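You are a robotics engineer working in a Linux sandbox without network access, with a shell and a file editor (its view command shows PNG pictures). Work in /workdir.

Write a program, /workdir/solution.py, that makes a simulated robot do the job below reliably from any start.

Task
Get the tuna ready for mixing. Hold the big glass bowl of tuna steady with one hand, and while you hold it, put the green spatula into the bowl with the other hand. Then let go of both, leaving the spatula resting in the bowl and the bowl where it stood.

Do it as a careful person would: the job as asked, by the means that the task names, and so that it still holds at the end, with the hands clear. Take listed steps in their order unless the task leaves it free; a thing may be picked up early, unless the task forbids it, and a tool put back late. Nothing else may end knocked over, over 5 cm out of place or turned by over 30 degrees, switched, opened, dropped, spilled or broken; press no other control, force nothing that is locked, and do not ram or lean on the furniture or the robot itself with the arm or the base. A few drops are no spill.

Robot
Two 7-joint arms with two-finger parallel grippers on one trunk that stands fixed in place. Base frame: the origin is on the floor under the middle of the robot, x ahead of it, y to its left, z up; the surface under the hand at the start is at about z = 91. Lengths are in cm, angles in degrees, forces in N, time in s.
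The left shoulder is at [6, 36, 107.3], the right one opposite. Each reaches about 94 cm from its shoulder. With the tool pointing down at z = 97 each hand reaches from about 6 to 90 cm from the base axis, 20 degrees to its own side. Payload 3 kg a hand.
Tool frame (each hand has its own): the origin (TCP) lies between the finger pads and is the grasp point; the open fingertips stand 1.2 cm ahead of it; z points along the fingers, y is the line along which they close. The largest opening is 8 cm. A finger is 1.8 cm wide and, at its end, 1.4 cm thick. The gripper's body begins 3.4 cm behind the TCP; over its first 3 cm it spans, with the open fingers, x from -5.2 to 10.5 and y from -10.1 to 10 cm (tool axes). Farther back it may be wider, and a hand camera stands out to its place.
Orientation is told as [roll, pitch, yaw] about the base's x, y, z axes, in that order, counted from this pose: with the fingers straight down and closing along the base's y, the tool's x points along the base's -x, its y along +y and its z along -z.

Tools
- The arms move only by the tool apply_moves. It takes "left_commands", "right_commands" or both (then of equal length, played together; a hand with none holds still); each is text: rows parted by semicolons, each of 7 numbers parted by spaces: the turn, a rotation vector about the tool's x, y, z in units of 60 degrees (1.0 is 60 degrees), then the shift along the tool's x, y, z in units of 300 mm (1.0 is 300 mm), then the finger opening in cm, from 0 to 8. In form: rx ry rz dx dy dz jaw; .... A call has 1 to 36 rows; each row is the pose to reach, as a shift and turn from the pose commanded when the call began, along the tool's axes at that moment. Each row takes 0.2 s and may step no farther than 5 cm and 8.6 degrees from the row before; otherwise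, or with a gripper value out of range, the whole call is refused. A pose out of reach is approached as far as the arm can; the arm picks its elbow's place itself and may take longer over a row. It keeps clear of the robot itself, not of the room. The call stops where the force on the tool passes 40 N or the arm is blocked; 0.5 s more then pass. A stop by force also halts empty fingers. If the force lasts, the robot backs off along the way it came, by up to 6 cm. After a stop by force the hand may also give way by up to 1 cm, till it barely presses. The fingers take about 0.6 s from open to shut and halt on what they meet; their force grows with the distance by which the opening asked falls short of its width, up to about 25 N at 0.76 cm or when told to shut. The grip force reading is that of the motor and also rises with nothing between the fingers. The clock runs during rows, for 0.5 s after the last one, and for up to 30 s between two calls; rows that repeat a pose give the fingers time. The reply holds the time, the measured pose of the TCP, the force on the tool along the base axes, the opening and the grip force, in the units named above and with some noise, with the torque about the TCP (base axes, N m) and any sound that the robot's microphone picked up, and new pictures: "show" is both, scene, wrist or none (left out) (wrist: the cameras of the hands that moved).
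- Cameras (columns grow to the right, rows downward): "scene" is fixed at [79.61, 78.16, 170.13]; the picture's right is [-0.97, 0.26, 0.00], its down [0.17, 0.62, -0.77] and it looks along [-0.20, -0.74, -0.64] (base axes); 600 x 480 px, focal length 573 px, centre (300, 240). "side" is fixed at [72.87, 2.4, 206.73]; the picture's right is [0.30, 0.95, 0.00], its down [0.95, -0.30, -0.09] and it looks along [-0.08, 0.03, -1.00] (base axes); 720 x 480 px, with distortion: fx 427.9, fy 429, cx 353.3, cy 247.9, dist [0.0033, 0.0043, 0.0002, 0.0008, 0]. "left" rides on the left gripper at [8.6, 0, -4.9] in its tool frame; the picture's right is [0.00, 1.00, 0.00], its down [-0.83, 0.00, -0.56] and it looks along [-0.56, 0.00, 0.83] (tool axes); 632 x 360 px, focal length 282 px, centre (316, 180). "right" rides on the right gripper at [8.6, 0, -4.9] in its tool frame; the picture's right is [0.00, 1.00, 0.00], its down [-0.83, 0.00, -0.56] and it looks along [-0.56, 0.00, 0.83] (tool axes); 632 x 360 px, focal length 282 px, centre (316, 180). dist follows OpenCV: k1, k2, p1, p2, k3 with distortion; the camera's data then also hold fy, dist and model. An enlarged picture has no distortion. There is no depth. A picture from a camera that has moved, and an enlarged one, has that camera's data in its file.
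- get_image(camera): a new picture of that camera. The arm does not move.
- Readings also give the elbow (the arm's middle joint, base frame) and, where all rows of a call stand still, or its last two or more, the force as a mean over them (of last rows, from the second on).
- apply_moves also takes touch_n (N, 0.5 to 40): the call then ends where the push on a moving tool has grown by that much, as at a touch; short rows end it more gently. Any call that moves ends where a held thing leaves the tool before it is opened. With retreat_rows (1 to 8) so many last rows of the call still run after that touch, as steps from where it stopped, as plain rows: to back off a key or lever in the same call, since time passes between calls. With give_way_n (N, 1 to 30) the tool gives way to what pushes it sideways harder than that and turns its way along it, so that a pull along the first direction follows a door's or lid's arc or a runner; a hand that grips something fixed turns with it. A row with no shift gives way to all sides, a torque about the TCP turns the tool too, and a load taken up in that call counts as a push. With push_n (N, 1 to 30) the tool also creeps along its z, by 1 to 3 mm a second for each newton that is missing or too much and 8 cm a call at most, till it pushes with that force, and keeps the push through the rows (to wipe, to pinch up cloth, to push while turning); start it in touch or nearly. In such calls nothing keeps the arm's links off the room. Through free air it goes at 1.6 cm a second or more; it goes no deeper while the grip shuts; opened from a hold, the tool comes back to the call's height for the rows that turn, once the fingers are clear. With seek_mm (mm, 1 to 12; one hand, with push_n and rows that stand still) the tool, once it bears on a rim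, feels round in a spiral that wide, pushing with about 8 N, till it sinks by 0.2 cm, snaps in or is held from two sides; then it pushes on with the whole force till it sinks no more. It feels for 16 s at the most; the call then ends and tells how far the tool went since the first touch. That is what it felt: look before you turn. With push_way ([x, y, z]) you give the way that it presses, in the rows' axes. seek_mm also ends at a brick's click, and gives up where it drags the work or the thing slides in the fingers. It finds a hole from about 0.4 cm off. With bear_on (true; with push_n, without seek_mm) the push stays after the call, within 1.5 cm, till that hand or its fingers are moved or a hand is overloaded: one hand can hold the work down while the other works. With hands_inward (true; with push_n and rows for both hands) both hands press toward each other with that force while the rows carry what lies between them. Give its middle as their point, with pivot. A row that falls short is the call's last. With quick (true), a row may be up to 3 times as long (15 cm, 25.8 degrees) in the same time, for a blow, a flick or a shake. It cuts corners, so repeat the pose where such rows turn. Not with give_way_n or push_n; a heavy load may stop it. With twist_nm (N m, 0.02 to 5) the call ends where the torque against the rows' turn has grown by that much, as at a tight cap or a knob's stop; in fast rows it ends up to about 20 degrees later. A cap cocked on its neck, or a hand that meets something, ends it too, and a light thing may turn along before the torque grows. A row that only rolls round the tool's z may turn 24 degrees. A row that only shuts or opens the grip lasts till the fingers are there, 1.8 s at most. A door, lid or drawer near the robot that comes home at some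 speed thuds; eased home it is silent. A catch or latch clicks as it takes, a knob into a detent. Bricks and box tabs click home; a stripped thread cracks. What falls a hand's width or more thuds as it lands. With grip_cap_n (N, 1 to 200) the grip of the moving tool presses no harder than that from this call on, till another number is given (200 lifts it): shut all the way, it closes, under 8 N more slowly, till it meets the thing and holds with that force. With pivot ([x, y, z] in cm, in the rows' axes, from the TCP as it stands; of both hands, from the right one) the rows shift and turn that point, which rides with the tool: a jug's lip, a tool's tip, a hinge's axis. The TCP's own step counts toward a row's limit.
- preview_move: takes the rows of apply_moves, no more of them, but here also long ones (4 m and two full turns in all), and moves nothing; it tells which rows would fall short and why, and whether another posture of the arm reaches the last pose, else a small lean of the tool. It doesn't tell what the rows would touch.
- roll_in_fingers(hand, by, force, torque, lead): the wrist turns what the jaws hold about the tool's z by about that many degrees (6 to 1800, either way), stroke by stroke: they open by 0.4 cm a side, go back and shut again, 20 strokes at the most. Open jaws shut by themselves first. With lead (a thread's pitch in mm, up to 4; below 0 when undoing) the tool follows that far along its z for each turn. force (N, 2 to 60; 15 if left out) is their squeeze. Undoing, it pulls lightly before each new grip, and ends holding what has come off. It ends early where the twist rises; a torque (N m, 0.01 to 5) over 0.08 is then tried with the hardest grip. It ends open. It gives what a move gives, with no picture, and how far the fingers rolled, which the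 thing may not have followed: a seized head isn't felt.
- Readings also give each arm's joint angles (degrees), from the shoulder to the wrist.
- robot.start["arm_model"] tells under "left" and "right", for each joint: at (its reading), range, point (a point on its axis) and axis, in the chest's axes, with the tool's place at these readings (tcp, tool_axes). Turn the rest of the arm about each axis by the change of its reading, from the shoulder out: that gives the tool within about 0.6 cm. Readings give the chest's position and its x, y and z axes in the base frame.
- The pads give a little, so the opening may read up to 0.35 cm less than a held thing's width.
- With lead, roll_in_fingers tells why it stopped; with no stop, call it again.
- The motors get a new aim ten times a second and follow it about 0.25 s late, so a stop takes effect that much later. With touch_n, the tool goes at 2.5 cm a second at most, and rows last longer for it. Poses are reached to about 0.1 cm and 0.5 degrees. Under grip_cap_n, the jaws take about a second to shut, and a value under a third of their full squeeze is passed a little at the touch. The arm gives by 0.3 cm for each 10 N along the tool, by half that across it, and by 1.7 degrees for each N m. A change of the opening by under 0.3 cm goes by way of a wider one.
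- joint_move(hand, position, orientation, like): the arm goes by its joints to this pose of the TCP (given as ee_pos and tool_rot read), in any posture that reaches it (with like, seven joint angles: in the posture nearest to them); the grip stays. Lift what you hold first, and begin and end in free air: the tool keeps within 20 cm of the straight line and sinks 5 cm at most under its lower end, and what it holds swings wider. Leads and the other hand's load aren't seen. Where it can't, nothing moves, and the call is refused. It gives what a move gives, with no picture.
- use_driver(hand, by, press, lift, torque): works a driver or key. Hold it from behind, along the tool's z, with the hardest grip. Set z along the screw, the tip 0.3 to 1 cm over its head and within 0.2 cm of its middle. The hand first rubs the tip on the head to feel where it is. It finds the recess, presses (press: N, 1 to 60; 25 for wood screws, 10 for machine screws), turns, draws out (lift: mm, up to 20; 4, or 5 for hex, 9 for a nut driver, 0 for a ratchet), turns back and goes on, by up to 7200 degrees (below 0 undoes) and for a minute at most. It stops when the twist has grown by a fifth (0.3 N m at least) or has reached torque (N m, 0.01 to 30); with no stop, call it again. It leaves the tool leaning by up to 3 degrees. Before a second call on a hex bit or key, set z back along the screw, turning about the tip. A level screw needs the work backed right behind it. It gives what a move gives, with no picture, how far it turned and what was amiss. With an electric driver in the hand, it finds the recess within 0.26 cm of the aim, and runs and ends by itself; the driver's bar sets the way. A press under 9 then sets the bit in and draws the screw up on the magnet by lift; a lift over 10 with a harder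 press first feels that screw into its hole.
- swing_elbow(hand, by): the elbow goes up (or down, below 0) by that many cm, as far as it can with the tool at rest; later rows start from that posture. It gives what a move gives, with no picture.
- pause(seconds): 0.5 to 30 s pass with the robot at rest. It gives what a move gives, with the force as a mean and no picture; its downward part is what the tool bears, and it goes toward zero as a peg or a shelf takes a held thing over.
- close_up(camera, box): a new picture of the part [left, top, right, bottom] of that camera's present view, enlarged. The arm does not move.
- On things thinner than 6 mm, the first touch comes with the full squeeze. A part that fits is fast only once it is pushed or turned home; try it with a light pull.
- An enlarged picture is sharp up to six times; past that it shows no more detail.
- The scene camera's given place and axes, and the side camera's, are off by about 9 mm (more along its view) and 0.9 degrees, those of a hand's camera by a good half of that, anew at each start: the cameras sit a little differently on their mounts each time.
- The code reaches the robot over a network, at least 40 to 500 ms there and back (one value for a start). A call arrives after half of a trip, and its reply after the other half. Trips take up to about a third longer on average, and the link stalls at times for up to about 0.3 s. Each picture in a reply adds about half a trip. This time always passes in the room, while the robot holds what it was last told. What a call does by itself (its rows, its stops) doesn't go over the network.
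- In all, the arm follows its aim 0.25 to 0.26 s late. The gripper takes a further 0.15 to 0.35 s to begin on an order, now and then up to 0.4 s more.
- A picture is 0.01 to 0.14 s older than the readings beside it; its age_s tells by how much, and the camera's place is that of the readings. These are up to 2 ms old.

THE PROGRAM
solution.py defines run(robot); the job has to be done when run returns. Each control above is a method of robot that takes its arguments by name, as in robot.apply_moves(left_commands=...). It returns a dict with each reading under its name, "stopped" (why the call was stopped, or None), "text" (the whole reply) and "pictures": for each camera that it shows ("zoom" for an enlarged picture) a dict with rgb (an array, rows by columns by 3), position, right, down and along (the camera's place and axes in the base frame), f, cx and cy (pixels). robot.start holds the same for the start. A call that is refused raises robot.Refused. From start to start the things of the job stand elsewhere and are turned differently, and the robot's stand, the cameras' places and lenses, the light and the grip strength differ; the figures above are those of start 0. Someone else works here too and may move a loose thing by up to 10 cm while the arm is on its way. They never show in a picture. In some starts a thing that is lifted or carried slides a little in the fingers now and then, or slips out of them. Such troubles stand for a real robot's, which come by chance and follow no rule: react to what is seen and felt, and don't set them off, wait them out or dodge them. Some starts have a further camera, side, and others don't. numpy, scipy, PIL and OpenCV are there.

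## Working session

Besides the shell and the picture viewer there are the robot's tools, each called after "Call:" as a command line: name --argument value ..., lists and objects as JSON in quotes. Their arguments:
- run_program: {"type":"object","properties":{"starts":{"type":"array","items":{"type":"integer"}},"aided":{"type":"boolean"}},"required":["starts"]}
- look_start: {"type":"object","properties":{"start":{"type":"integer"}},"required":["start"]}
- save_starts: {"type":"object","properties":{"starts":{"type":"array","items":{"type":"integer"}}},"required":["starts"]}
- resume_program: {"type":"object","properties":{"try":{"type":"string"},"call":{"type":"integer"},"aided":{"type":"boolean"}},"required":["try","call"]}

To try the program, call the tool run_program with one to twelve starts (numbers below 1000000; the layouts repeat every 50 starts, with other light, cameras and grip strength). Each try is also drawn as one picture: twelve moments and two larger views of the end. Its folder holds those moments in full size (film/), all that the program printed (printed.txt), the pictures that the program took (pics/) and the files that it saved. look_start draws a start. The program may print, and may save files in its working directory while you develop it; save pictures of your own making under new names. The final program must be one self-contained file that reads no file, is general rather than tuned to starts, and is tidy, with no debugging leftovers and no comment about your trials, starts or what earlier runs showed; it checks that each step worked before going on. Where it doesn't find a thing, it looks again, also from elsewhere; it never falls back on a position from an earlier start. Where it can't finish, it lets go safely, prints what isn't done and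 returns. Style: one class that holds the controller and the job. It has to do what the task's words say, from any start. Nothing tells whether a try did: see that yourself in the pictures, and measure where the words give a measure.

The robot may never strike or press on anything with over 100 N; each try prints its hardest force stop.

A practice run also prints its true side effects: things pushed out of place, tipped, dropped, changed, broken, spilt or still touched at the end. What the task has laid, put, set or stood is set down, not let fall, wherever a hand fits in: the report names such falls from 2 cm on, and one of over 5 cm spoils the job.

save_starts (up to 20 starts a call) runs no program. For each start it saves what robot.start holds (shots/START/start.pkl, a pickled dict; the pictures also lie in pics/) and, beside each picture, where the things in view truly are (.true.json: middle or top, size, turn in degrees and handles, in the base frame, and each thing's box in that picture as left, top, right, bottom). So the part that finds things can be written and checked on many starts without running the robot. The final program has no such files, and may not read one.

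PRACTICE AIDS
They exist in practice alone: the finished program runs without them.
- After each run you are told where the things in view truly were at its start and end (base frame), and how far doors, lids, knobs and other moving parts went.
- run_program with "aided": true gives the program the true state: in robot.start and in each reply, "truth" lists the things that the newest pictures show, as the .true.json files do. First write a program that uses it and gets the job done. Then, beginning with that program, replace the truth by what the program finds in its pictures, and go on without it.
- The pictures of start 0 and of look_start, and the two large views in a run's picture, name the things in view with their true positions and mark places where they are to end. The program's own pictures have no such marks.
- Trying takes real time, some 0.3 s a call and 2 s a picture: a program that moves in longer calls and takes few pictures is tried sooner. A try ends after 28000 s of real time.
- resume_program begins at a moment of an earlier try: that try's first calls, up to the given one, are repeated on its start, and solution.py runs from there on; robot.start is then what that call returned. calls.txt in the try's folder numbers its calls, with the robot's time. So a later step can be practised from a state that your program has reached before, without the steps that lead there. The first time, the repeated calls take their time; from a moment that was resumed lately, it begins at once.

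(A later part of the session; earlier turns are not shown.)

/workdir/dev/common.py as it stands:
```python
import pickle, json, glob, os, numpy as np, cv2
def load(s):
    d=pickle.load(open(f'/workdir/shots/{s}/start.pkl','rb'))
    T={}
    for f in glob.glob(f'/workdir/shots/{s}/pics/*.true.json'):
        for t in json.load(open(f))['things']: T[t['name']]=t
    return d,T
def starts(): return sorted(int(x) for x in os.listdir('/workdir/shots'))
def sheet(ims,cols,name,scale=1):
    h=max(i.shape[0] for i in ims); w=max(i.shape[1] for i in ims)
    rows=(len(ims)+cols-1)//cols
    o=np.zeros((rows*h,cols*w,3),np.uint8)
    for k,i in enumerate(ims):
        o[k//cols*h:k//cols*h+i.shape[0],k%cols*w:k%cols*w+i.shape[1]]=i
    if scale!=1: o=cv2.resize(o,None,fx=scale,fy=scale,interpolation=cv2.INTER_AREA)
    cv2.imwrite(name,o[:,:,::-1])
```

View /workdir/view/right.png

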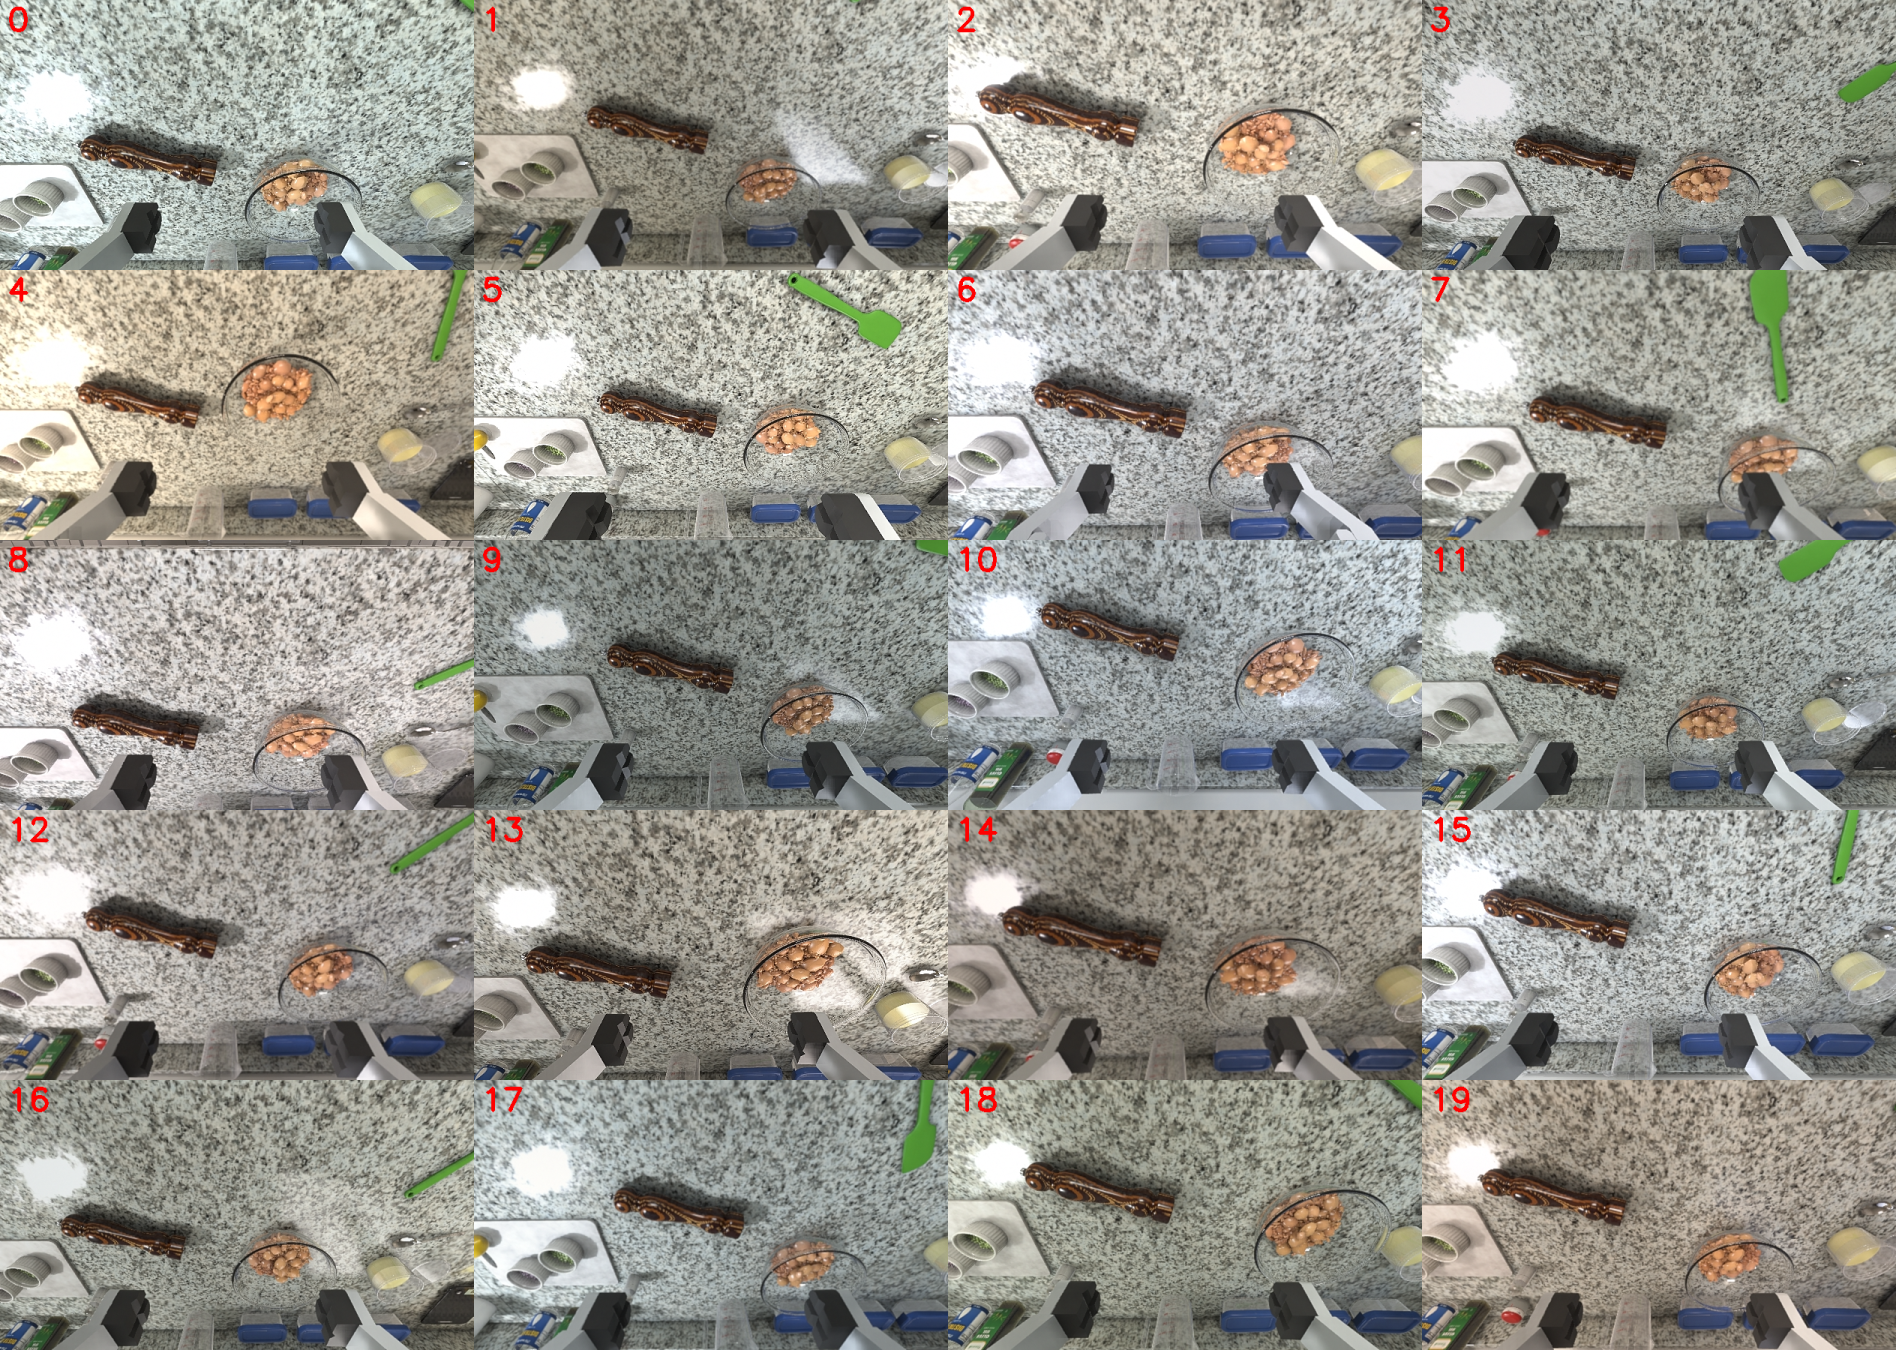

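View /workdir/view/side.png

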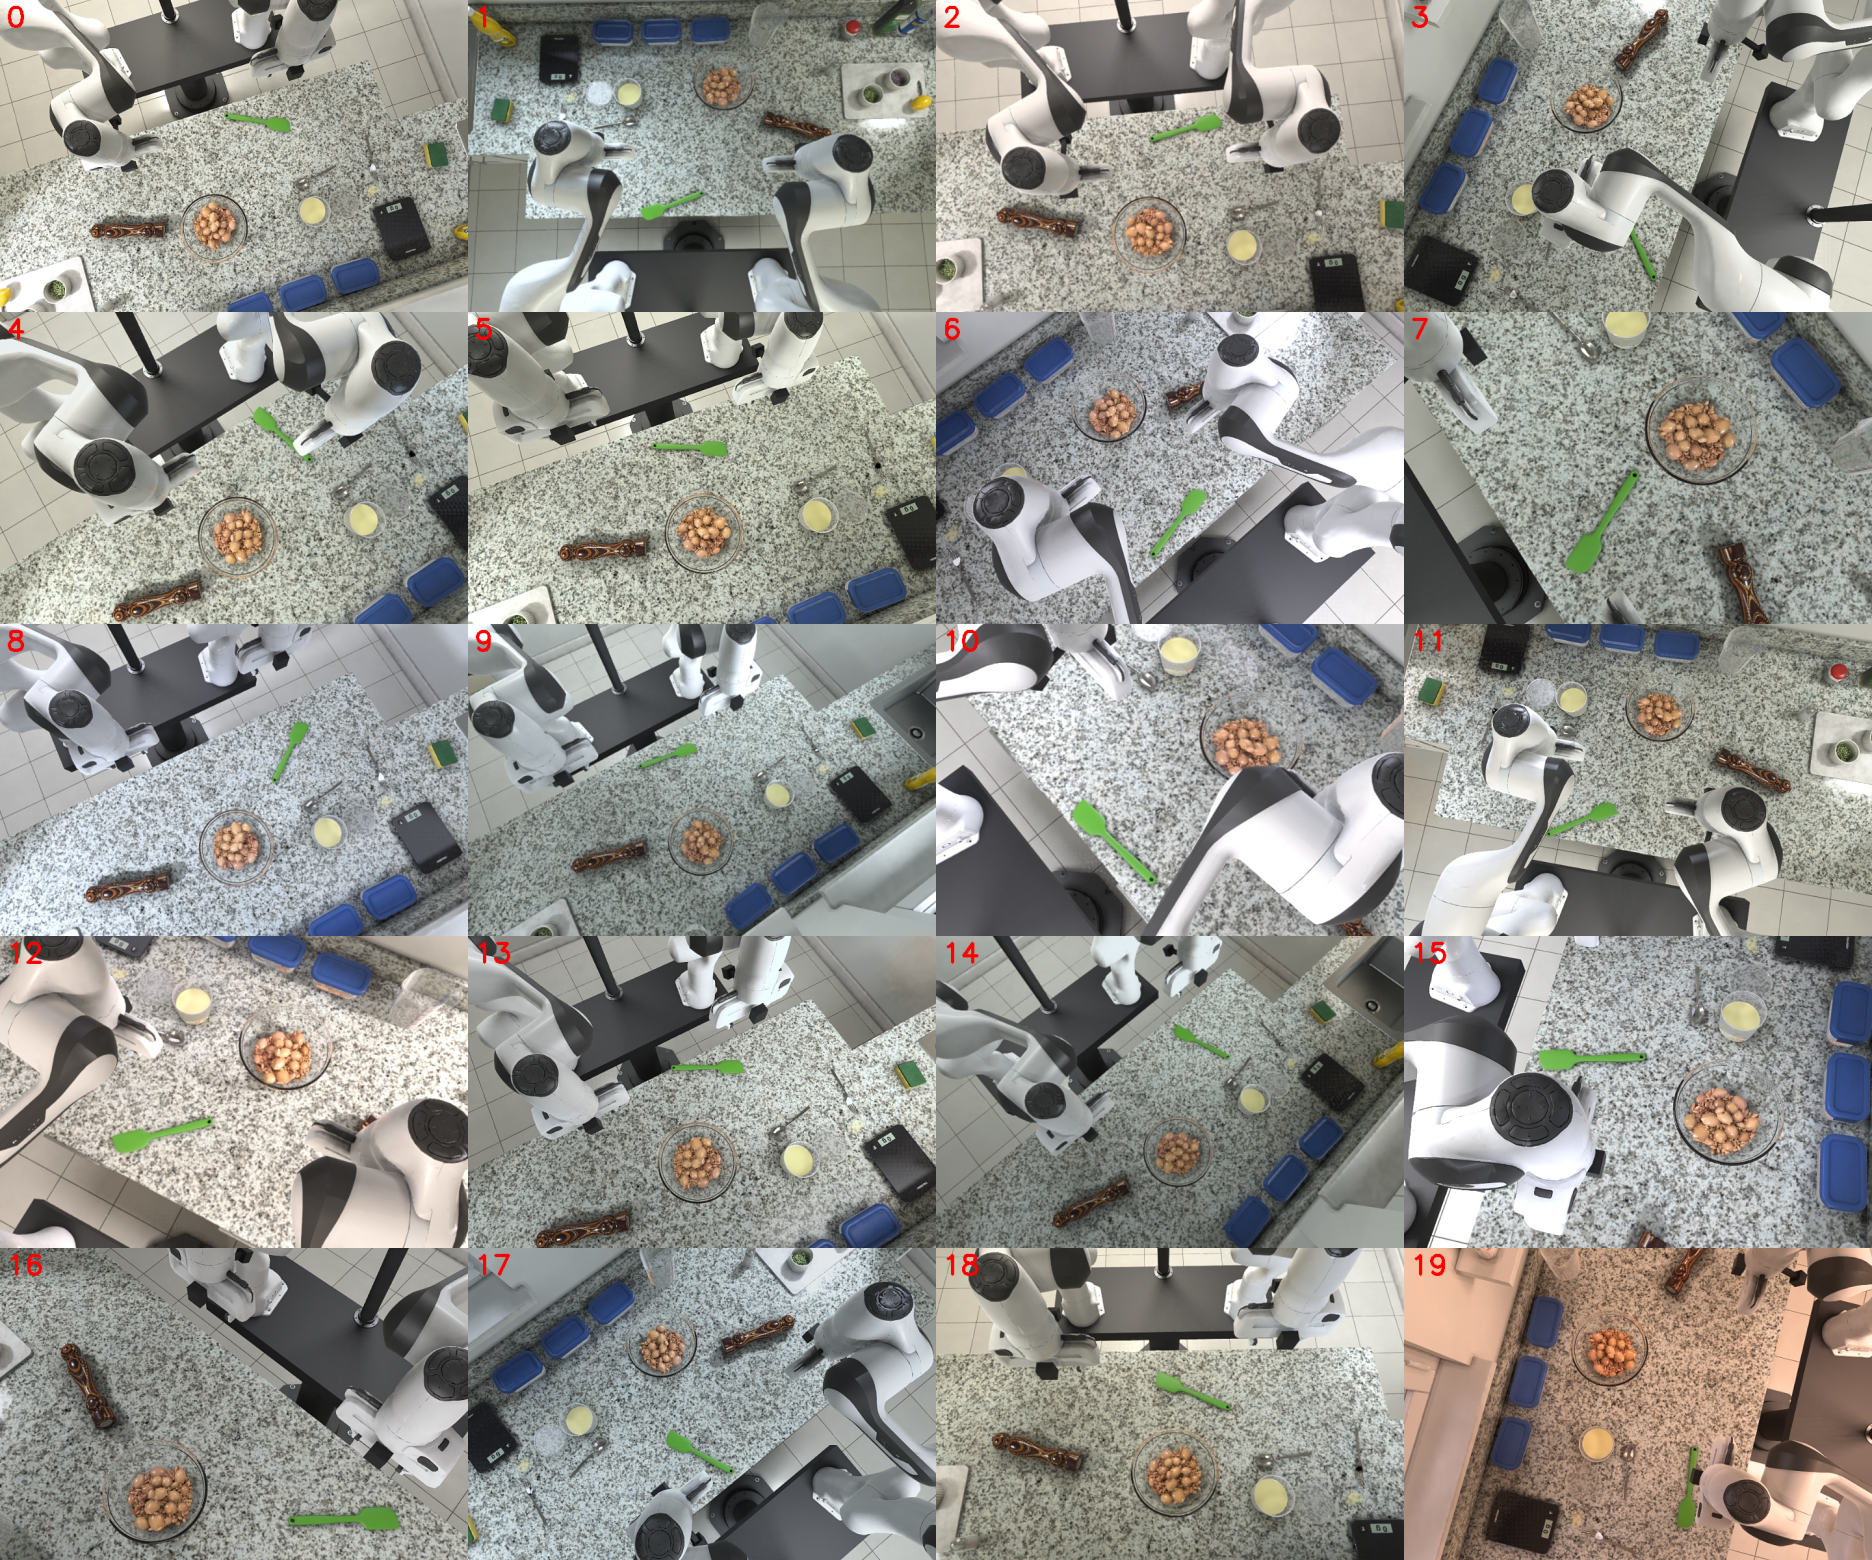

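```bash
cd /workdir/dev; python3 -c "
from common import *
np.set_printoptions(precision=2,suppress=True)
R0=np.diag([-1,1,-1.])
for s in starts():
    d,T=load(s)
    o=[]
    for h in ['left','right']:
        p=d['pictures'][h]
        o+=[R0.T@(p['position']-d[h+'_ee_pos']),R0.T@p['along'],p['f'],p['rgb'].shape,p.get('dist')]
    print(s,*o[:5],'|',*o[5:8], d['pictures']['scene'].get('dist'), d['left_tool_rot'])
"
```

```text
0 [ 8.56  0.03 -4.81] [-0.56 -0.    0.83] 281.8 (360, 632, 3) None | [ 8.74  0.06 -4.86] [-0.56 -0.    0.83] 281.8 None [0.0, 0.0, 0.0]
1 [ 8.57  0.   -4.84] [-0.56  0.    0.83] 281.8 (360, 632, 3) None | [ 8.69  0.14 -4.87] [-0.56  0.    0.83] 281.8 None [0.0, 0.0, 0.0]
2 [ 8.61  0.   -4.82] [-0.56 -0.    0.83] 281.8 (360, 632, 3) None | [ 8.51 -0.04 -4.81] [-0.56 -0.    0.83] 281.8 None [0.0, 0.0, 0.0]
3 [ 8.57  0.01 -4.82] [-0.56 -0.    0.83] 281.8 (360, 632, 3) None | [ 8.76 -0.04 -4.87] [-0.56 -0.    0.83] 281.8 None [0.0, 0.0, 0.0]
4 [ 8.6   0.02 -4.83] [-0.56 -0.    0.83] 281.8 (360, 632, 3) None | [ 8.71 -0.2  -4.79] [-0.56  0.    0.83] 281.8 None [0.0, 0.0, 0.0]
5 [ 8.6   0.   -4.81] [-0.56  0.    0.83] 281.8 (360, 632, 3) None | [ 8.7  -0.16 -4.85] [-0.56  0.    0.83] 281.8 None [0.0, 0.0, 0.0]
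6 [ 8.59 -0.02 -4.85] [-0.56 -0.    0.83] 281.8 (360, 632, 3) None | [ 8.31  0.11 -4.51] [-0.56 -0.    0.83] 281.8 None [0.0, 0.0, 0.0]
7 [ 8.58  0.02 -4.83] [-0.56  0.    0.83] 281.8 (360, 632, 3) None | [ 8.71  0.09 -4.84] [-0.56  0.    0.83] 281.8 None [0.0, 0.0, 0.0]
8 [ 8.61  0.04 -4.82] [-0.56  0.    0.83] 281.8 (360, 632, 3) None | [ 8.64 -0.16 -4.85] [-0.56  0.    0.83] 281.8 None [0.0, 0.0, 0.0]
9 [ 8.62  0.03 -4.83] [-0.56 -0.    0.83] 281.8 (360, 632, 3) None | [ 8.56 -0.14 -4.86] [-0.56 -0.    0.83] 281.8 None [0.0, 0.0, -0.1]
10 [ 8.63 -0.01 -4.81] [-0.56 -0.    0.83] 281.8 (360, 632, 3) None | [ 8.42  0.   -4.84] [-0.56 -0.    0.83] 281.8 None [0.0, 0.0, 0.0]
11 [ 8.58 -0.02 -4.82] [-0.56 -0.    0.83] 281.8 (360, 632, 3) None | [ 8.49  0.08 -4.86] [-0.56 -0.    0.83] 281.8 None [0.0, 0.0, 0.0]
12 [ 8.61 -0.03 -4.83] [-0.56 -0.    0.83] 281.8 (360, 632, 3) None | [ 8.43  0.07 -4.88] [-0.56 -0.    0.83] 281.8 None [0.0, 0.0, 0.0]
13 [ 8.61  0.01 -4.84] [-0.56 -0.    0.83] 281.8 (360, 632, 3) None | [ 8.69 -0.03 -4.87] [-0.56 -0.    0.83] 281.8 None [0.0, 0.0, 0.0]
14 [ 8.6   0.01 -4.83] [-0.56 -0.    0.83] 281.8 (360, 632, 3) None | [ 8.74  0.   -4.85] [-0.56  0.    0.83] 281.8 None [0.0, 0.0, 0.0]
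15 [ 8.58 -0.01 -4.79] [-0.56 -0.    0.83] 281.8 (360, 632, 3) None | [ 8.54  0.19 -4.85] [-0.56 -0.    0.83] 281.8 None [0.0, 0.0, 0.0]
16 [ 8.59 -0.01 -4.79] [-0.56 -0.    0.83] 281.8 (360, 632, 3) None | [ 8.72 -0.03 -4.83] [-0.56 -0.    0.83] 281.8 None [0.0, 0.0, 0.0]
17 [ 8.59 -0.03 -4.83] [-0.56  0.    0.83] 281.8 (360, 632, 3) None | [ 8.53 -0.09 -4.87] [-0.56 -0.    0.83] 281.8 None [0.0, 0.0, 0.0]
18 [ 8.62  0.   -4.83] [-0.56  0.    0.83] 281.8 (360, 632, 3) None | [ 8.53 -0.11 -4.87] [-0.56  0.    0.83] 281.8 None [0.0, 0.0, 0.0]
19 [ 8.56  0.03 -4.8 ] [-0.56  0.    0.83] 281.8 (360, 632, 3) None | [ 8.75  0.08 -4.83] [-0.56  0.    0.83] 281.8 None [0.0, 0.0, 0.0]
```

```bash
cd /workdir; cat > solution.py <<'E'
import numpy as np, pickle
from scipy.spatial.transform import Rotation as Rot
R0=np.diag([-1,1,-1.])
def proj(p,X):
    d=np.array(X)-p['position']; z=d@p['along']
    return np.array([p['cx']+p['f']*(d@p['right'])/z,p['cy']+p['f']*(d@p['down'])/z]),z
def run(robot):
    s=robot.start
    print(s['truth'])
    T={t['name']:t for t in s['truth']} if isinstance(s['truth'],list) else {t['name']:t for t in s['truth']['things']}
    for cam in ['scene','side']:
        p=s['pictures'][cam]
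        for n in ['glass mixing bowl','green spatula']:
            c,z=proj(p,T[n]['centre']); r=17*p['f']/z
            H,W=p['rgb'].shape[:2]
            box=[int(max(0,c[0]-r)),int(max(0,c[1]-r)),int(min(W,c[0]+r)),int(min(H,c[1]+r))]
            o=robot.close_up(camera=cam,box=box)
            print(box,{k:(v if k!='rgb' else v.shape) for k,v in o['pictures']['zoom'].items()})
            print(o['text'], list(o))
    o=robot.preview_move(left_commands='0 0 1 0 0 0 8; 0 0 2 0 0 0 8; 0 0 3 0 0 0 8; 0 0 3.7 0 0 0 8')
    print(o)
    o=robot.preview_move(left_commands='0 0 -1 0 0 0 8; 0 0 -1.7 0 0 0 8; 0 0 -2 0 0 0 8; 0 0 -2.3 0 0 0 8')
    print(o)
    o=robot.preview_move(left_commands='0 0 0 -1 0 0 8; 0 0 0 -1.3 0 0 8; 0 0 0 -1.6 0 0 8')
    print(o)
    o=robot.preview_move(left_commands='0 0 0 0 -0.5 0 8; 0 0 0 0 -1.0 0 8; 0 0 0 0 -1.5 0 8')
    print(o)
    print(dir(robot))
E
```

```text
(no output)
```

Call:
run_program --starts '[0]' --aided true

```text
start 0: the program ran to its end; ended at 3 s after 8 calls; force stops 0; side effects: none; picture: runs/002_start0/film.png
truly, at the start (base frame, cm): glass mixing bowl middle [85.8, -8.1, 96.3], turned -58.0 degrees; green spatula middle [50.7, 21.4, 91.5], turned 63.0 degrees; pepper mill middle [77.8, -38.8, 94.1], turned -17.0 degrees
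truly, at the end (base frame, cm): glass mixing bowl middle [85.8, -8.1, 96.3], turned -58.0 degrees; green spatula middle [50.7, 21.4, 91.5], turned 63.0 degrees; pepper mill middle [77.8, -38.8, 94.1], turned -17.0 degrees
row is in reach': '', 'truth': [{'name': 'glass mixing bowl', 'centre': [85.8, -8.1, 96.3], 'size': [24.9, 24.9, 10.6], 'yaw': -58.0, 'tilt': 0, 'foot_top_z': [91.0, 101.6]}, {'name': 'green spatula', 'centre': [50.7, 21.4, 91.5], 'size': [27.9, 5.6, 1.1], 'yaw': 63.0, 'tilt': 0, 'foot_top_z': [90.8, 92.1]}, {'name': 'pepper mill', 'centre': [77.8, -38.8, 94.1], 'size': [6.3, 6.3, 23.5], 'yaw': -17.0, 'tilt': 90, 'foot_top_z': [90.5, 97.7]}], 'pictures': {}}
{'stopped': None, 'text': 'left hand would fall short: row 1, 2, 3 (row 1: the arm is stretched; short by 8.9 cm and 0.0 degrees; no clear posture reaches the last pose from here)', 'left hand would fall short': 'row 1, 2, 3 (row 1: the arm is stretched; short by 8.9 cm and 0.0 degrees; no clear posture reaches the last pose from here)', 'truth': [{'name': 'glass mixing bowl', 'centre': [85.8, -8.1, 96.3], 'size': [24.9, 24.9, 10.6], 'yaw': -58.0, 'tilt': 0, 'foot_top_z': [91.0, 101.6]}, {'name': 'green spatula', 'centre': [50.7, 21.4, 91.5], 'size': [27.9, 5.6, 1.1], 'yaw': 63.0, 'tilt': 0, 'foot_top_z': [90.8, 92.1]}, {'name': 'pepper mill', 'centre': [77.8, -38.8, 94.1], 'size': [6.3, 6.3, 23.5], 'yaw': -17.0, 'tilt': 90, 'foot_top_z': [90.5, 97.7]}], 'pictures': {}}
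{'stopped': None, 'text': 'left hand would fall short: row 2, 3 (row 2: the arm would meet the other arm; short by 2.8 cm and 0.0 degrees; no clear posture reaches the last pose from here)', 'left hand would fall short': 'row 2, 3 (row 2: the arm would meet the other arm; short by 2.8 cm and 0.0 degrees; no clear posture reaches the last pose from here)', 'truth': [{'name': 'glass mixing bowl', 'centre': [85.8, -8.1, 96.3], 'size': [24.9, 24.9, 10.6], 'yaw': -58.0, 'tilt': 0, 'foot_top_z': [91.0, 101.6]}, {'name': 'green spatula', 'centre': [50.7, 21.4, 91.5], 'size': [27.9, 5.6, 1.1], 'yaw': 63.0, 'tilt': 0, 'foot_top_z': [90.8, 92.1]}, {'name': 'pepper mill', 'centre': [77.8, -38.8, 94.1], 'size': [6.3, 6.3, 23.5], 'yaw': -17.0, 'tilt': 90, 'foot_top_z': [90.5, 97.7]}], 'pictures': {}}
['Refused', '__class__', '__delattr__', '__dict__', '__dir__', '__doc__', '__eq__', '__firstlineno__', '__format__', '__ge__', '__getattr__', '__getattribute__', '__getstate__', '__gt__', '__hash__', '__init__', '__init_subclass__', '__le__', '__lt__', '__module__', '__ne__', '__new__', '__reduce__', '__reduce_ex__', '__repr__', '__setattr__', '__sizeof__', '__static_attributes__', '__str__', '__subclasshook__', '__weakref__', '_answer', '_n', 'start']
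```

```bash
cd /workdir/runs/002_start0; ls . pics; cut -c1-420 printed.txt; cat calls.txt; cd ../../dev; python3 -c "
from common import *
ims=[cv2.imread(f)[:,:,::-1] for f in sorted(glob.glob('../runs/002_start0/pics/*zoom*.png'))]
print([i.shape for i in ims]); sheet(ims,2,'../view/a.png')"
```

```text
.:
calls.txt
film
film.png
pics
printed.txt
solution.py

pics:
000_left.json
000_left.png
000_right.json
000_right.png
000_scene.json
000_scene.png
000_side.json
000_side.png
001_zoom.json
001_zoom.png
002_zoom.json
002_zoom.png
003_zoom.json
003_zoom.png
004_zoom.json
004_zoom.png
[{'name': 'glass mixing bowl', 'centre': [85.8, -8.1, 96.3], 'size': [24.9, 24.9, 10.6], 'yaw': -58.0, 'tilt': 0, 'foot_top_z': [91.0, 101.6]}, {'name': 'green spatula', 'centre': [50.7, 21.4, 91.5], 'size': [27.9, 5.6, 1.1], 'yaw': 63.0, 'tilt': 0, 'foot_top_z': [90.8, 92.1]}, {'name': 'pepper mill', 'centre': [77.8, -38.8, 94.1], 'size': [6.3, 6.3, 23.5], 'yaw': -17.0, 'tilt': 90, 'foot_top_z': [90.5, 97.7]}]
[65, 171, 242, 348] {'position': array([ 79.61,  78.16, 170.13]), 'right': array([-0.9665,  0.2566,  0.    ]), 'down': array([ 0.1651,  0.6221, -0.7654]), 'along': array([-0.1964, -0.7397, -0.6436]), 'f': 1555.0, 'cx': 697.3, 'cy': 187.1, 'age_s': 0.131, 'rgb': (480, 600, 3)}
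2.71 times; it has an f, cx and cy of its own ['stopped', 'text', '2.71 times; it has an f, cx and cy of its own', 'truth', 'pictures']
[278, 258, 477, 456] {'position': array([ 79.61,  78.16, 170.13]), 'right': array([-0.9665,  0.2566,  0.    ]), 'down': array([ 0.1651,  0.6221, -0.7654]), 'along': array([-0.1964, -0.7397, -0.6436]), 'f': 1390.1, 'cx': 112.1, 'cy': -43.6, 'age_s': 0.111, 'rgb': (480, 600, 3)}
2.42 times; it has an f, cx and cy of its own ['stopped', 'text', '2.42 times; it has an f, cx and cy of its own', 'truth', 'pictures']
[262, 279, 396, 413] {'position': array([ 72.87,   2.4 , 206.73]), 'right': array([0.3013, 0.9535, 0.    ]), 'down': array([ 0.95  , -0.3002, -0.0865]), 'along': array([-0.0824,  0.0261, -0.9963]), 'f': 1544.6, 'cx': 447.7, 'cy': -112.0, 'age_s': 0.123, 'rgb': (482, 720, 3)}
3.61 times; it has an f, cx and cy of its own ['stopped', 'text', '3.61 times; it has an f, cx and cy of its own', 'truth', 'pictures']
[332, 124, 457, 248] {'position': array([ 72.87,   2.4 , 206.73]), 'right': array([0.3013, 0.9535, 0.    ]), 'down': array([ 0.95  , -0.3002, -0.0865]), 'along': array([-0.0824,  0.0261, -0.9963]), 'f': 1668.9, 'cx': 199.3, 'cy': 481.7, 'age_s': 0.116, 'rgb': (482, 720, 3)}
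3.90 times; it has an f, cx and cy of its own ['stopped', 'text', '3.90 times; it has an f, cx and cy of its own', 'truth', 'pictures']
{'stopped': None, 'text': 'every row is in reach', 'every row is in reach': '', 'truth': [{'name': 'glass mixing bowl', 'centre': [85.8, -8.1, 96.3], 'size': [24.9, 24.9, 10.6], 'yaw': -58.0, 'tilt': 0, 'foot_top_z': [91.0, 101.6]}, {'name': 'green spatula', 'centre': [50.7, 21.4, 91.5], 'size': [27.9, 5.6, 1.1], 'yaw': 63.0, 'tilt': 0, 'foot_top_z': [90.8, 92.1]}, {'name': 'pepper mill', 'centre': [77.8, -38.8, 94.1
{'stopped': None, 'text': 'every row is in reach', 'every row is in reach': '', 'truth': [{'name': 'glass mixing bowl', 'centre': [85.8, -8.1, 96.3], 'size': [24.9, 24.9, 10.6], 'yaw': -58.0, 'tilt': 0, 'foot_top_z': [91.0, 101.6]}, {'name': 'green spatula', 'centre': [50.7, 21.4, 91.5], 'size': [27.9, 5.6, 1.1], 'yaw': 63.0, 'tilt': 0, 'foot_top_z': [90.8, 92.1]}, {'name': 'pepper mill', 'centre': [77.8, -38.8, 94.1
{'stopped': None, 'text': 'left hand would fall short: row 1, 2, 3 (row 1: the arm is stretched; short by 8.9 cm and 0.0 degrees; no clear posture reaches the last pose from here)', 'left hand would fall short': 'row 1, 2, 3 (row 1: the arm is stretched; short by 8.9 cm and 0.0 degrees; no clear posture reaches the last pose from here)', 'truth': [{'name': 'glass mixing bowl', 'centre': [85.8, -8.1, 96.3], 'size': [2
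{'stopped': None, 'text': 'left hand would fall short: row 2, 3 (row 2: the arm would meet the other arm; short by 2.8 cm and 0.0 degrees; no clear posture reaches the last pose from here)', 'left hand would fall short': 'row 2, 3 (row 2: the arm would meet the other arm; short by 2.8 cm and 0.0 degrees; no clear posture reaches the last pose from here)', 'truth': [{'name': 'glass mixing bowl', 'centre': [85.8, -8.1,
['Refused', '__class__', '__delattr__', '__dict__', '__dir__', '__doc__', '__eq__', '__firstlineno__', '__format__', '__ge__', '__getattr__', '__getattribute__', '__getstate__', '__gt__', '__hash__', '__init__', '__init_subclass__', '__le__', '__lt__', '__module__', '__ne__', '__new__', '__reduce__', '__reduce_ex__', '__repr__', '__setattr__', '__sizeof__', '__static_attributes__', '__str__', '__subclasshook__', '__w
1 0.2 s close_up
2 0.7 s close_up
3 1.1 s close_up
4 1.6 s close_up
5 2.1 s preview_move
6 2.4 s preview_move
7 2.7 s preview_move
8 3.0 s preview_move
[(480, 600, 3), (480, 600, 3), (482, 720, 3), (482, 720, 3)]
```

View /workdir/view/a.png

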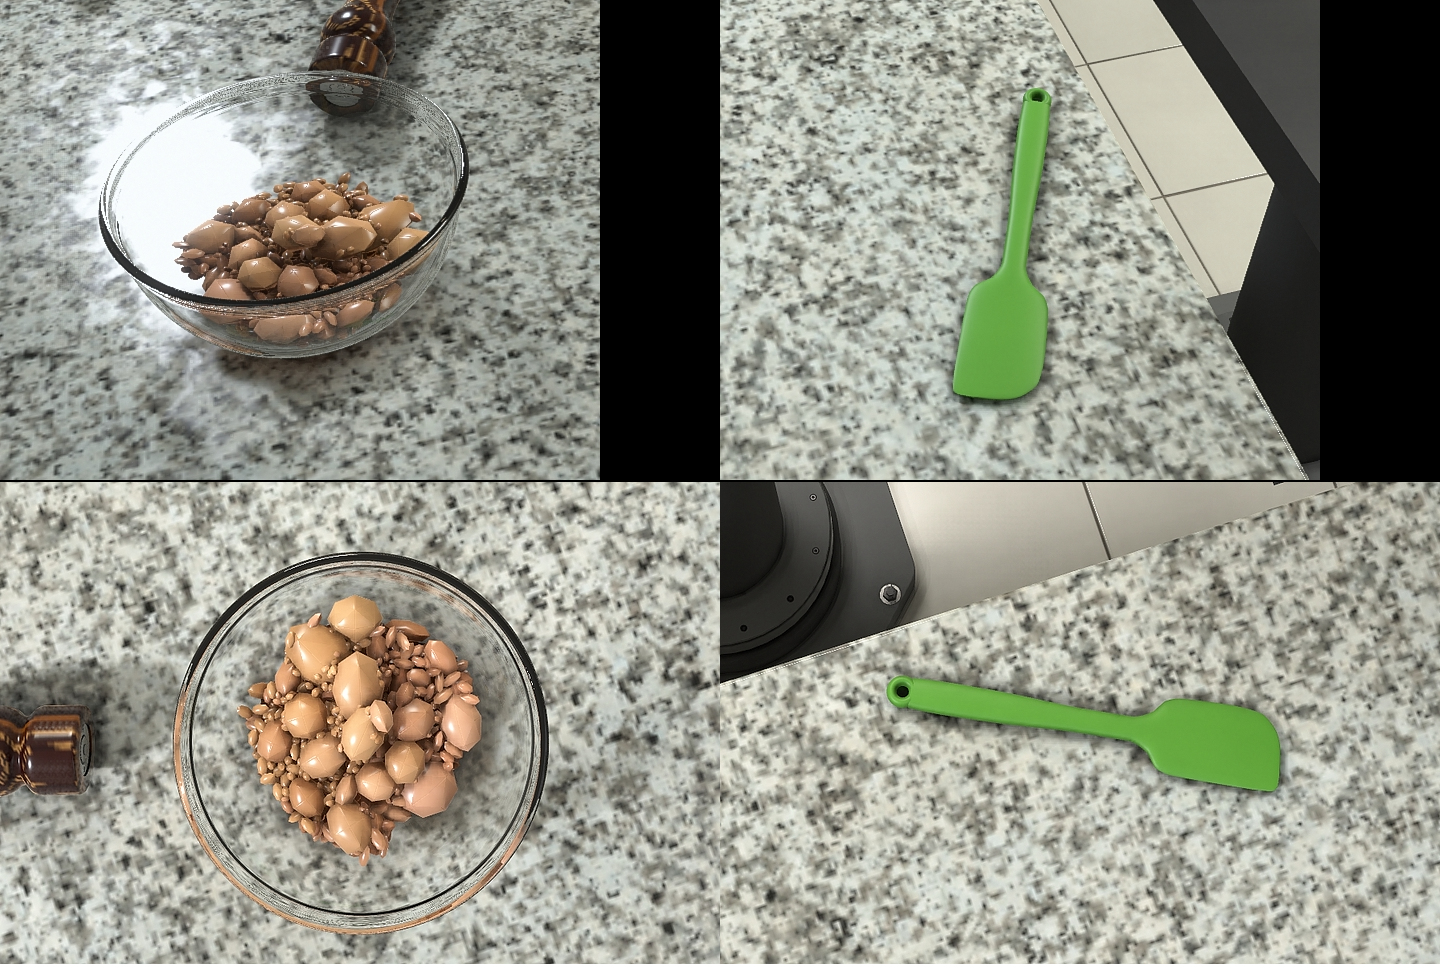

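```bash
cd /workdir; cat > dev/base.py <<'E'
import numpy as np, pickle, cv2
from scipy.spatial.transform import Rotation as Rot
np.set_printoptions(precision=2,suppress=True,linewidth=160)
R0=np.diag([-1,1,-1.])
def unit(a): return np.array([np.cos(np.radians(a)),np.sin(np.radians(a)),0.])
def ori(yaw,pitch=0,roll=0):
    return Rot.from_euler('ZYX',[yaw,pitch,roll],degrees=True).as_matrix()@R0
def proj(p,X):
    d=np.array(X)-p['position']; z=d@p['along']
    return np.array([p['cx']+p['f']*(d@p['right'])/z,p['cy']+p['f']*(d@p['down'])/z]),z
class B:
    def __init__(s,robot):
        s.r=robot; s.st=dict(robot.start); s.jaw={h:min(8,s.st[h+'_gripper_width']) for h in('left','right')}
        s.T={}; s.up(robot.start)
        s.cfg={}
        for h in s.jaw:
            r=s.st[h+'_tool_rot']; s.cfg[h]=np.r_[s.st[h+'_ee_pos'],r[2],r[1],r[0]]
    def up(s,o):
        s.st.update(o)
        for t in o.get('truth',[]): s.T[t['name']]=t
        return o
    def pose(s,h):
        return np.array(s.st[h+'_ee_pos']),Rot.from_euler('xyz',s.st[h+'_tool_rot'],degrees=True).as_matrix()@R0
    def rows(s,h,cfgs,jaw):
        p,R=s.pose(h); out=[]
        for c in cfgs:
            rv=Rot.from_matrix(R.T@ori(*c[3:])).as_rotvec(degrees=True)/60
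            out.append(' '.join('%.4f'%v for v in [*rv,*(R.T@(c[:3]-p)/30),jaw]))
        return '; '.join(out)
    def move(s,h,c,step=3.5,jaw=None,**k):
        c=np.array(c,float); a=s.cfg[h].copy(); a[:3]=s.st[h+'_ee_pos']
        if jaw is not None: s.jaw[h]=jaw
        n=int(max(1,np.ceil(np.linalg.norm(c[:3]-a[:3])/step),np.ceil(np.linalg.norm(c[3:]-a[3:])/7)))
        cs=[a+(c-a)*(i+1)/n for i in range(n)]
        for i in range(0,n,24):
            o=s.up(s.r.apply_moves(**{h+'_commands':s.rows(h,cs[i:i+24],s.jaw[h])},**k))
            if o['stopped']: print('STOP',o['stopped']); break
        s.cfg[h]=c
        return o
    def grip(s,h,jaw,n=5,**k):
        s.jaw[h]=jaw
        return s.up(s.r.apply_moves(**{h+'_commands':'; '.join(['0 0 0 0 0 0 %g'%jaw]*n)},**k))
    def rep(s,h,tag=''):
        print(tag,'t',s.st['time'],h,s.st[h+'_ee_pos'],s.st[h+'_tool_rot'],'F',s.st[h+'_ft_force'],'M',s.st[h+'_torque'],'w',s.st[h+'_gripper_width'],s.st[h+'_grip_force'],'q',s.st[h+'_joint angles'])
    def truth(s,cam='side'):
        s.up(s.r.get_image(camera=cam))
        for n in ('glass mixing bowl','green spatula'):
            t=s.T[n]; print('   ',n,t['centre'],t['yaw'],t['tilt'],t['foot_top_z'])
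    def zoom(s,cam,X,rad):
        p=s.r.start['pictures'][cam]
        c,z=proj(p,X); r=rad*p['f']/z; H,W=p['rgb'].shape[:2]
        box=[int(max(0,c[0]-r)),int(max(0,c[1]-r)),int(min(W,c[0]+r)),int(min(H,c[1]+r))]
        return s.r.close_up(camera=cam,box=box)
E
cat dev/base.py - > solution.py <<'E'
def run(robot):
    b=B(robot)
    C=np.array(b.T['glass mixing bowl']['centre']); S=b.T['green spatula']
    # top view of the bowl
    th=245; u=unit(th)
    b.move('right',[*(C+u*12)[:2],118,th-270,0,15],show='wrist'); b.rep('right')
    for tilt in (15,5,25,35):
        c=np.r_[(C+u*12.0)[:2],101.6-0.5,th-270,0,tilt]
        b.move('right',c+[0,0,4,0,0,0],jaw=4)
        b.move('right',c,touch_n=3,show='wrist'); b.rep('right','at rim %d'%tilt)
        o=b.grip('right',0,8,grip_cap_n=10,show='wrist'); b.rep('right','cap10'); b.truth()
        o=b.grip('right',0,5,grip_cap_n=200); b.rep('right','full'); b.truth()
        if tilt==15: print(o['text']); b.zoom('scene',C+[0,0,5],20)
        b.grip('right',4); b.truth()
        b.move('right',c+[0,0,4,0,0,0])
        C=np.array(b.T['glass mixing bowl']['centre'])
    # spatula
    S=b.T['green spatula']; d=unit(S['yaw']); G=np.array(S['centre'])-d*7.5
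    b.move('left',[G[0],G[1],115,S['yaw'],-15,0],show='wrist'); b.rep('left')
    b.move('left',[G[0],G[1],95,S['yaw'],-15,0],jaw=5,show='wrist'); b.rep('left')
    o=b.move('left',[G[0],G[1],91.5,S['yaw'],-15,0],touch_n=3,step=0.3,show='both'); b.rep('left'); print(o['text'])
    b.zoom('scene',G,15)
    z=b.st['left_ee_pos'][2]+0.2
    b.move('left',[G[0],G[1],z,S['yaw'],-15,0]); b.rep('left')
    b.grip('left',0,6,show='wrist'); b.rep('left'); b.truth('scene')
    b.move('left',[G[0],G[1],z+5,S['yaw'],-15,0],step=1,show='wrist'); b.rep('left'); b.truth('scene')
    b.up(robot.pause(seconds=3)); b.rep('left'); b.truth('scene')
    b.zoom('scene',G+d*6,17)
    b.move('left',[G[0],G[1],z+15,S['yaw'],5,0],step=2,show='wrist'); b.rep('left'); b.truth('scene')
    b.up(robot.pause(seconds=3)); b.rep('left'); b.truth('scene')
E
```

```text
(no output)
```

Call:
run_program --starts '[0]' --aided true

```text
start 0: the program ran to its end; ended at 91 s after 54 calls; force stops 0; side effects: spatula is still touched; picture: runs/003_start0/film.png
truly, at the start (base frame, cm): glass mixing bowl middle [85.8, -8.1, 96.3], turned -58.0 degrees; green spatula middle [50.7, 21.4, 91.5], turned 63.0 degrees; pepper mill middle [77.8, -38.8, 94.1], turned -17.0 degrees
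truly, at the end (base frame, cm): glass mixing bowl middle [86.1, -7.9, 96.3], turned -61.0 degrees; green spatula middle [50.3, 20.7, 103.9], turned 64.0 degrees; pepper mill middle [77.8, -38.8, 94.1], turned -17.0 degrees; head of the pepper mill middle [73.6, -52.4, 94.1], turned to 0.0 degrees (shut 0.0, open 360.0); grind nut of the pepper mill middle [72.6, -55.6, 94.1], turned to 135.0 degrees (shut 0.0, open 270.0); measuring jug middle [120.0, -29.0, 98.2], turned -70.0 degrees; mayonnaise spoon middle [80.0, 37.0, 91.9], turned -82.0 degrees; lid middle [119.5, -5.0, 96.9], turned -87.0 degrees; meal-prep box middle [119.5, -5.0, 94.0], turned -87.0 degrees
truly, parts that move: head of the pepper mill turns from 0 (shut) to 360 (open) degrees: 0 at the start, 0 to 0 on the way, 0 at the end; grind nut of the pepper mill turns from 0 (shut) to 270 (open) degrees: 135 at the start, 135 to 135 on the way, 135 at the end
 0.0] w 5.02 0.1 q [-6.2, 0.4, 36.6, 142.4, -23.4, 40.4, 111.6]
time: 71.7
left_ee_pos: [47.25, 14.8, 92.42]
left_tool_rot: [-0.1, -14.7, 62.8]
left_ft_force: [0.3, -1.0, -0.4]
left_torque: [0.0, -0.02, 0.0]
left_gripper_width: 5.02
left_grip_force: 0.1
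left_joint angles: [-6.2, 0.4, 36.6, 142.4, -23.4, 40.4, 111.6]
left_elbow: [13.49, 31.58, 138.67]
right_ee_pos: [81.06, -19.04, 105.14]
right_tool_rot: [35.8, 0.4, -25.4]
right_ft_force: [0.2, 0.1, -0.3]
right_torque: [0.01, 0.02, 0.04]
right_gripper_width: 4.04
right_grip_force: 0.0
right_joint angles: [-2.3, 32.7, 13.2, 83.4, 30.8, 48.4, 15.6]
right_elbow: [29.93, -35.39, 129.47]
left joints allow a turn about the tool's z of: [320.0, 0.0]
chest position: [-0.01, 0.01, 107.29]
chest axes: [[1.0, 0.0, 0.0], [0.0, 1.0, 0.0], [0.0, 0.0, 1.0]]
stopped in row 11 (left hand): the force on the tool changed by as much as was asked; the commanded pose now lies on the row's line, as far along as the tool got
 t 73.5 left [47.24, 14.68, 92.63] [0.0, -15.2, 63.3] F [-0.9, 0.5, -0.1] M [0.0, -0.01, 0.0] w 5.02 0.1 q [-6.0, 0.3, 36.7, 142.1, -23.7, 41.2, 112.5]
 t 76.1 left [47.29, 14.66, 92.63] [0.0, -15.2, 63.3] F [0.6, 0.0, -0.3] M [-0.04, 0.01, -0.04] w 2.08 24.4 q [-6.0, 0.4, 36.7, 142.0, -23.8, 41.2, 112.5]
    glass mixing bowl [86.1, -7.9, 96.3] -61.0 0 [91.0, 101.6]
    green spatula [50.7, 21.4, 91.5] 63.0 0 [90.8, 92.1]
 t 78.5 left [47.26, 14.73, 97.64] [0.0, -15.0, 62.8] F [0.6, 0.0, -1.2] M [-0.05, 0.02, -0.03] w 2.08 24.8 q [-4.7, -7.0, 36.0, 140.8, -14.9, 46.9, 104.2]
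    glass mixing bowl [86.1, -7.9, 96.3] -61.0 0 [91.0, 101.6]
    green spatula [50.8, 21.5, 96.5] 63.0 1 [95.7, 97.2]
 t 83.0 left [47.31, 14.72, 97.62] [0.0, -15.0, 62.8] F [-0.4, -1.2, -0.8] M [-0.06, 0.03, -0.01] w 2.08 24.9 q [-4.8, -6.9, 36.0, 140.7, -15.1, 46.9, 104.3]
    glass mixing bowl [86.1, -7.9, 96.3] -61.0 0 [91.0, 101.6]
    green spatula [50.8, 21.5, 96.4] 63.0 1 [95.6, 97.2]
 t 86.0 left [47.28, 14.72, 107.66] [0.4, 4.9, 63.3] F [-0.4, -0.2, -0.8] M [-0.03, 0.03, 0.01] w 2.08 25.2 q [-0.9, -15.7, 25.0, 133.2, 13.0, 62.4, 80.3]
    glass mixing bowl [86.1, -7.9, 96.3] -61.0 0 [91.0, 101.6]
    green spatula [50.3, 20.7, 103.9] 64.0 21 [98.3, 109.5]
 t 90.4 left [47.29, 14.74, 107.64] [0.3, 4.9, 63.3] F [0.6, -0.4, -0.4] M [-0.07, 0.03, 0.0] w 2.08 24.8 q [-0.9, -15.6, 25.0, 133.2, 12.9, 62.3, 80.3]
    glass mixing bowl [86.1, -7.9, 96.3] -61.0 0 [91.0, 101.6]
    green spatula [50.3, 20.7, 103.9] 64.0 21 [98.2, 109.5]
```

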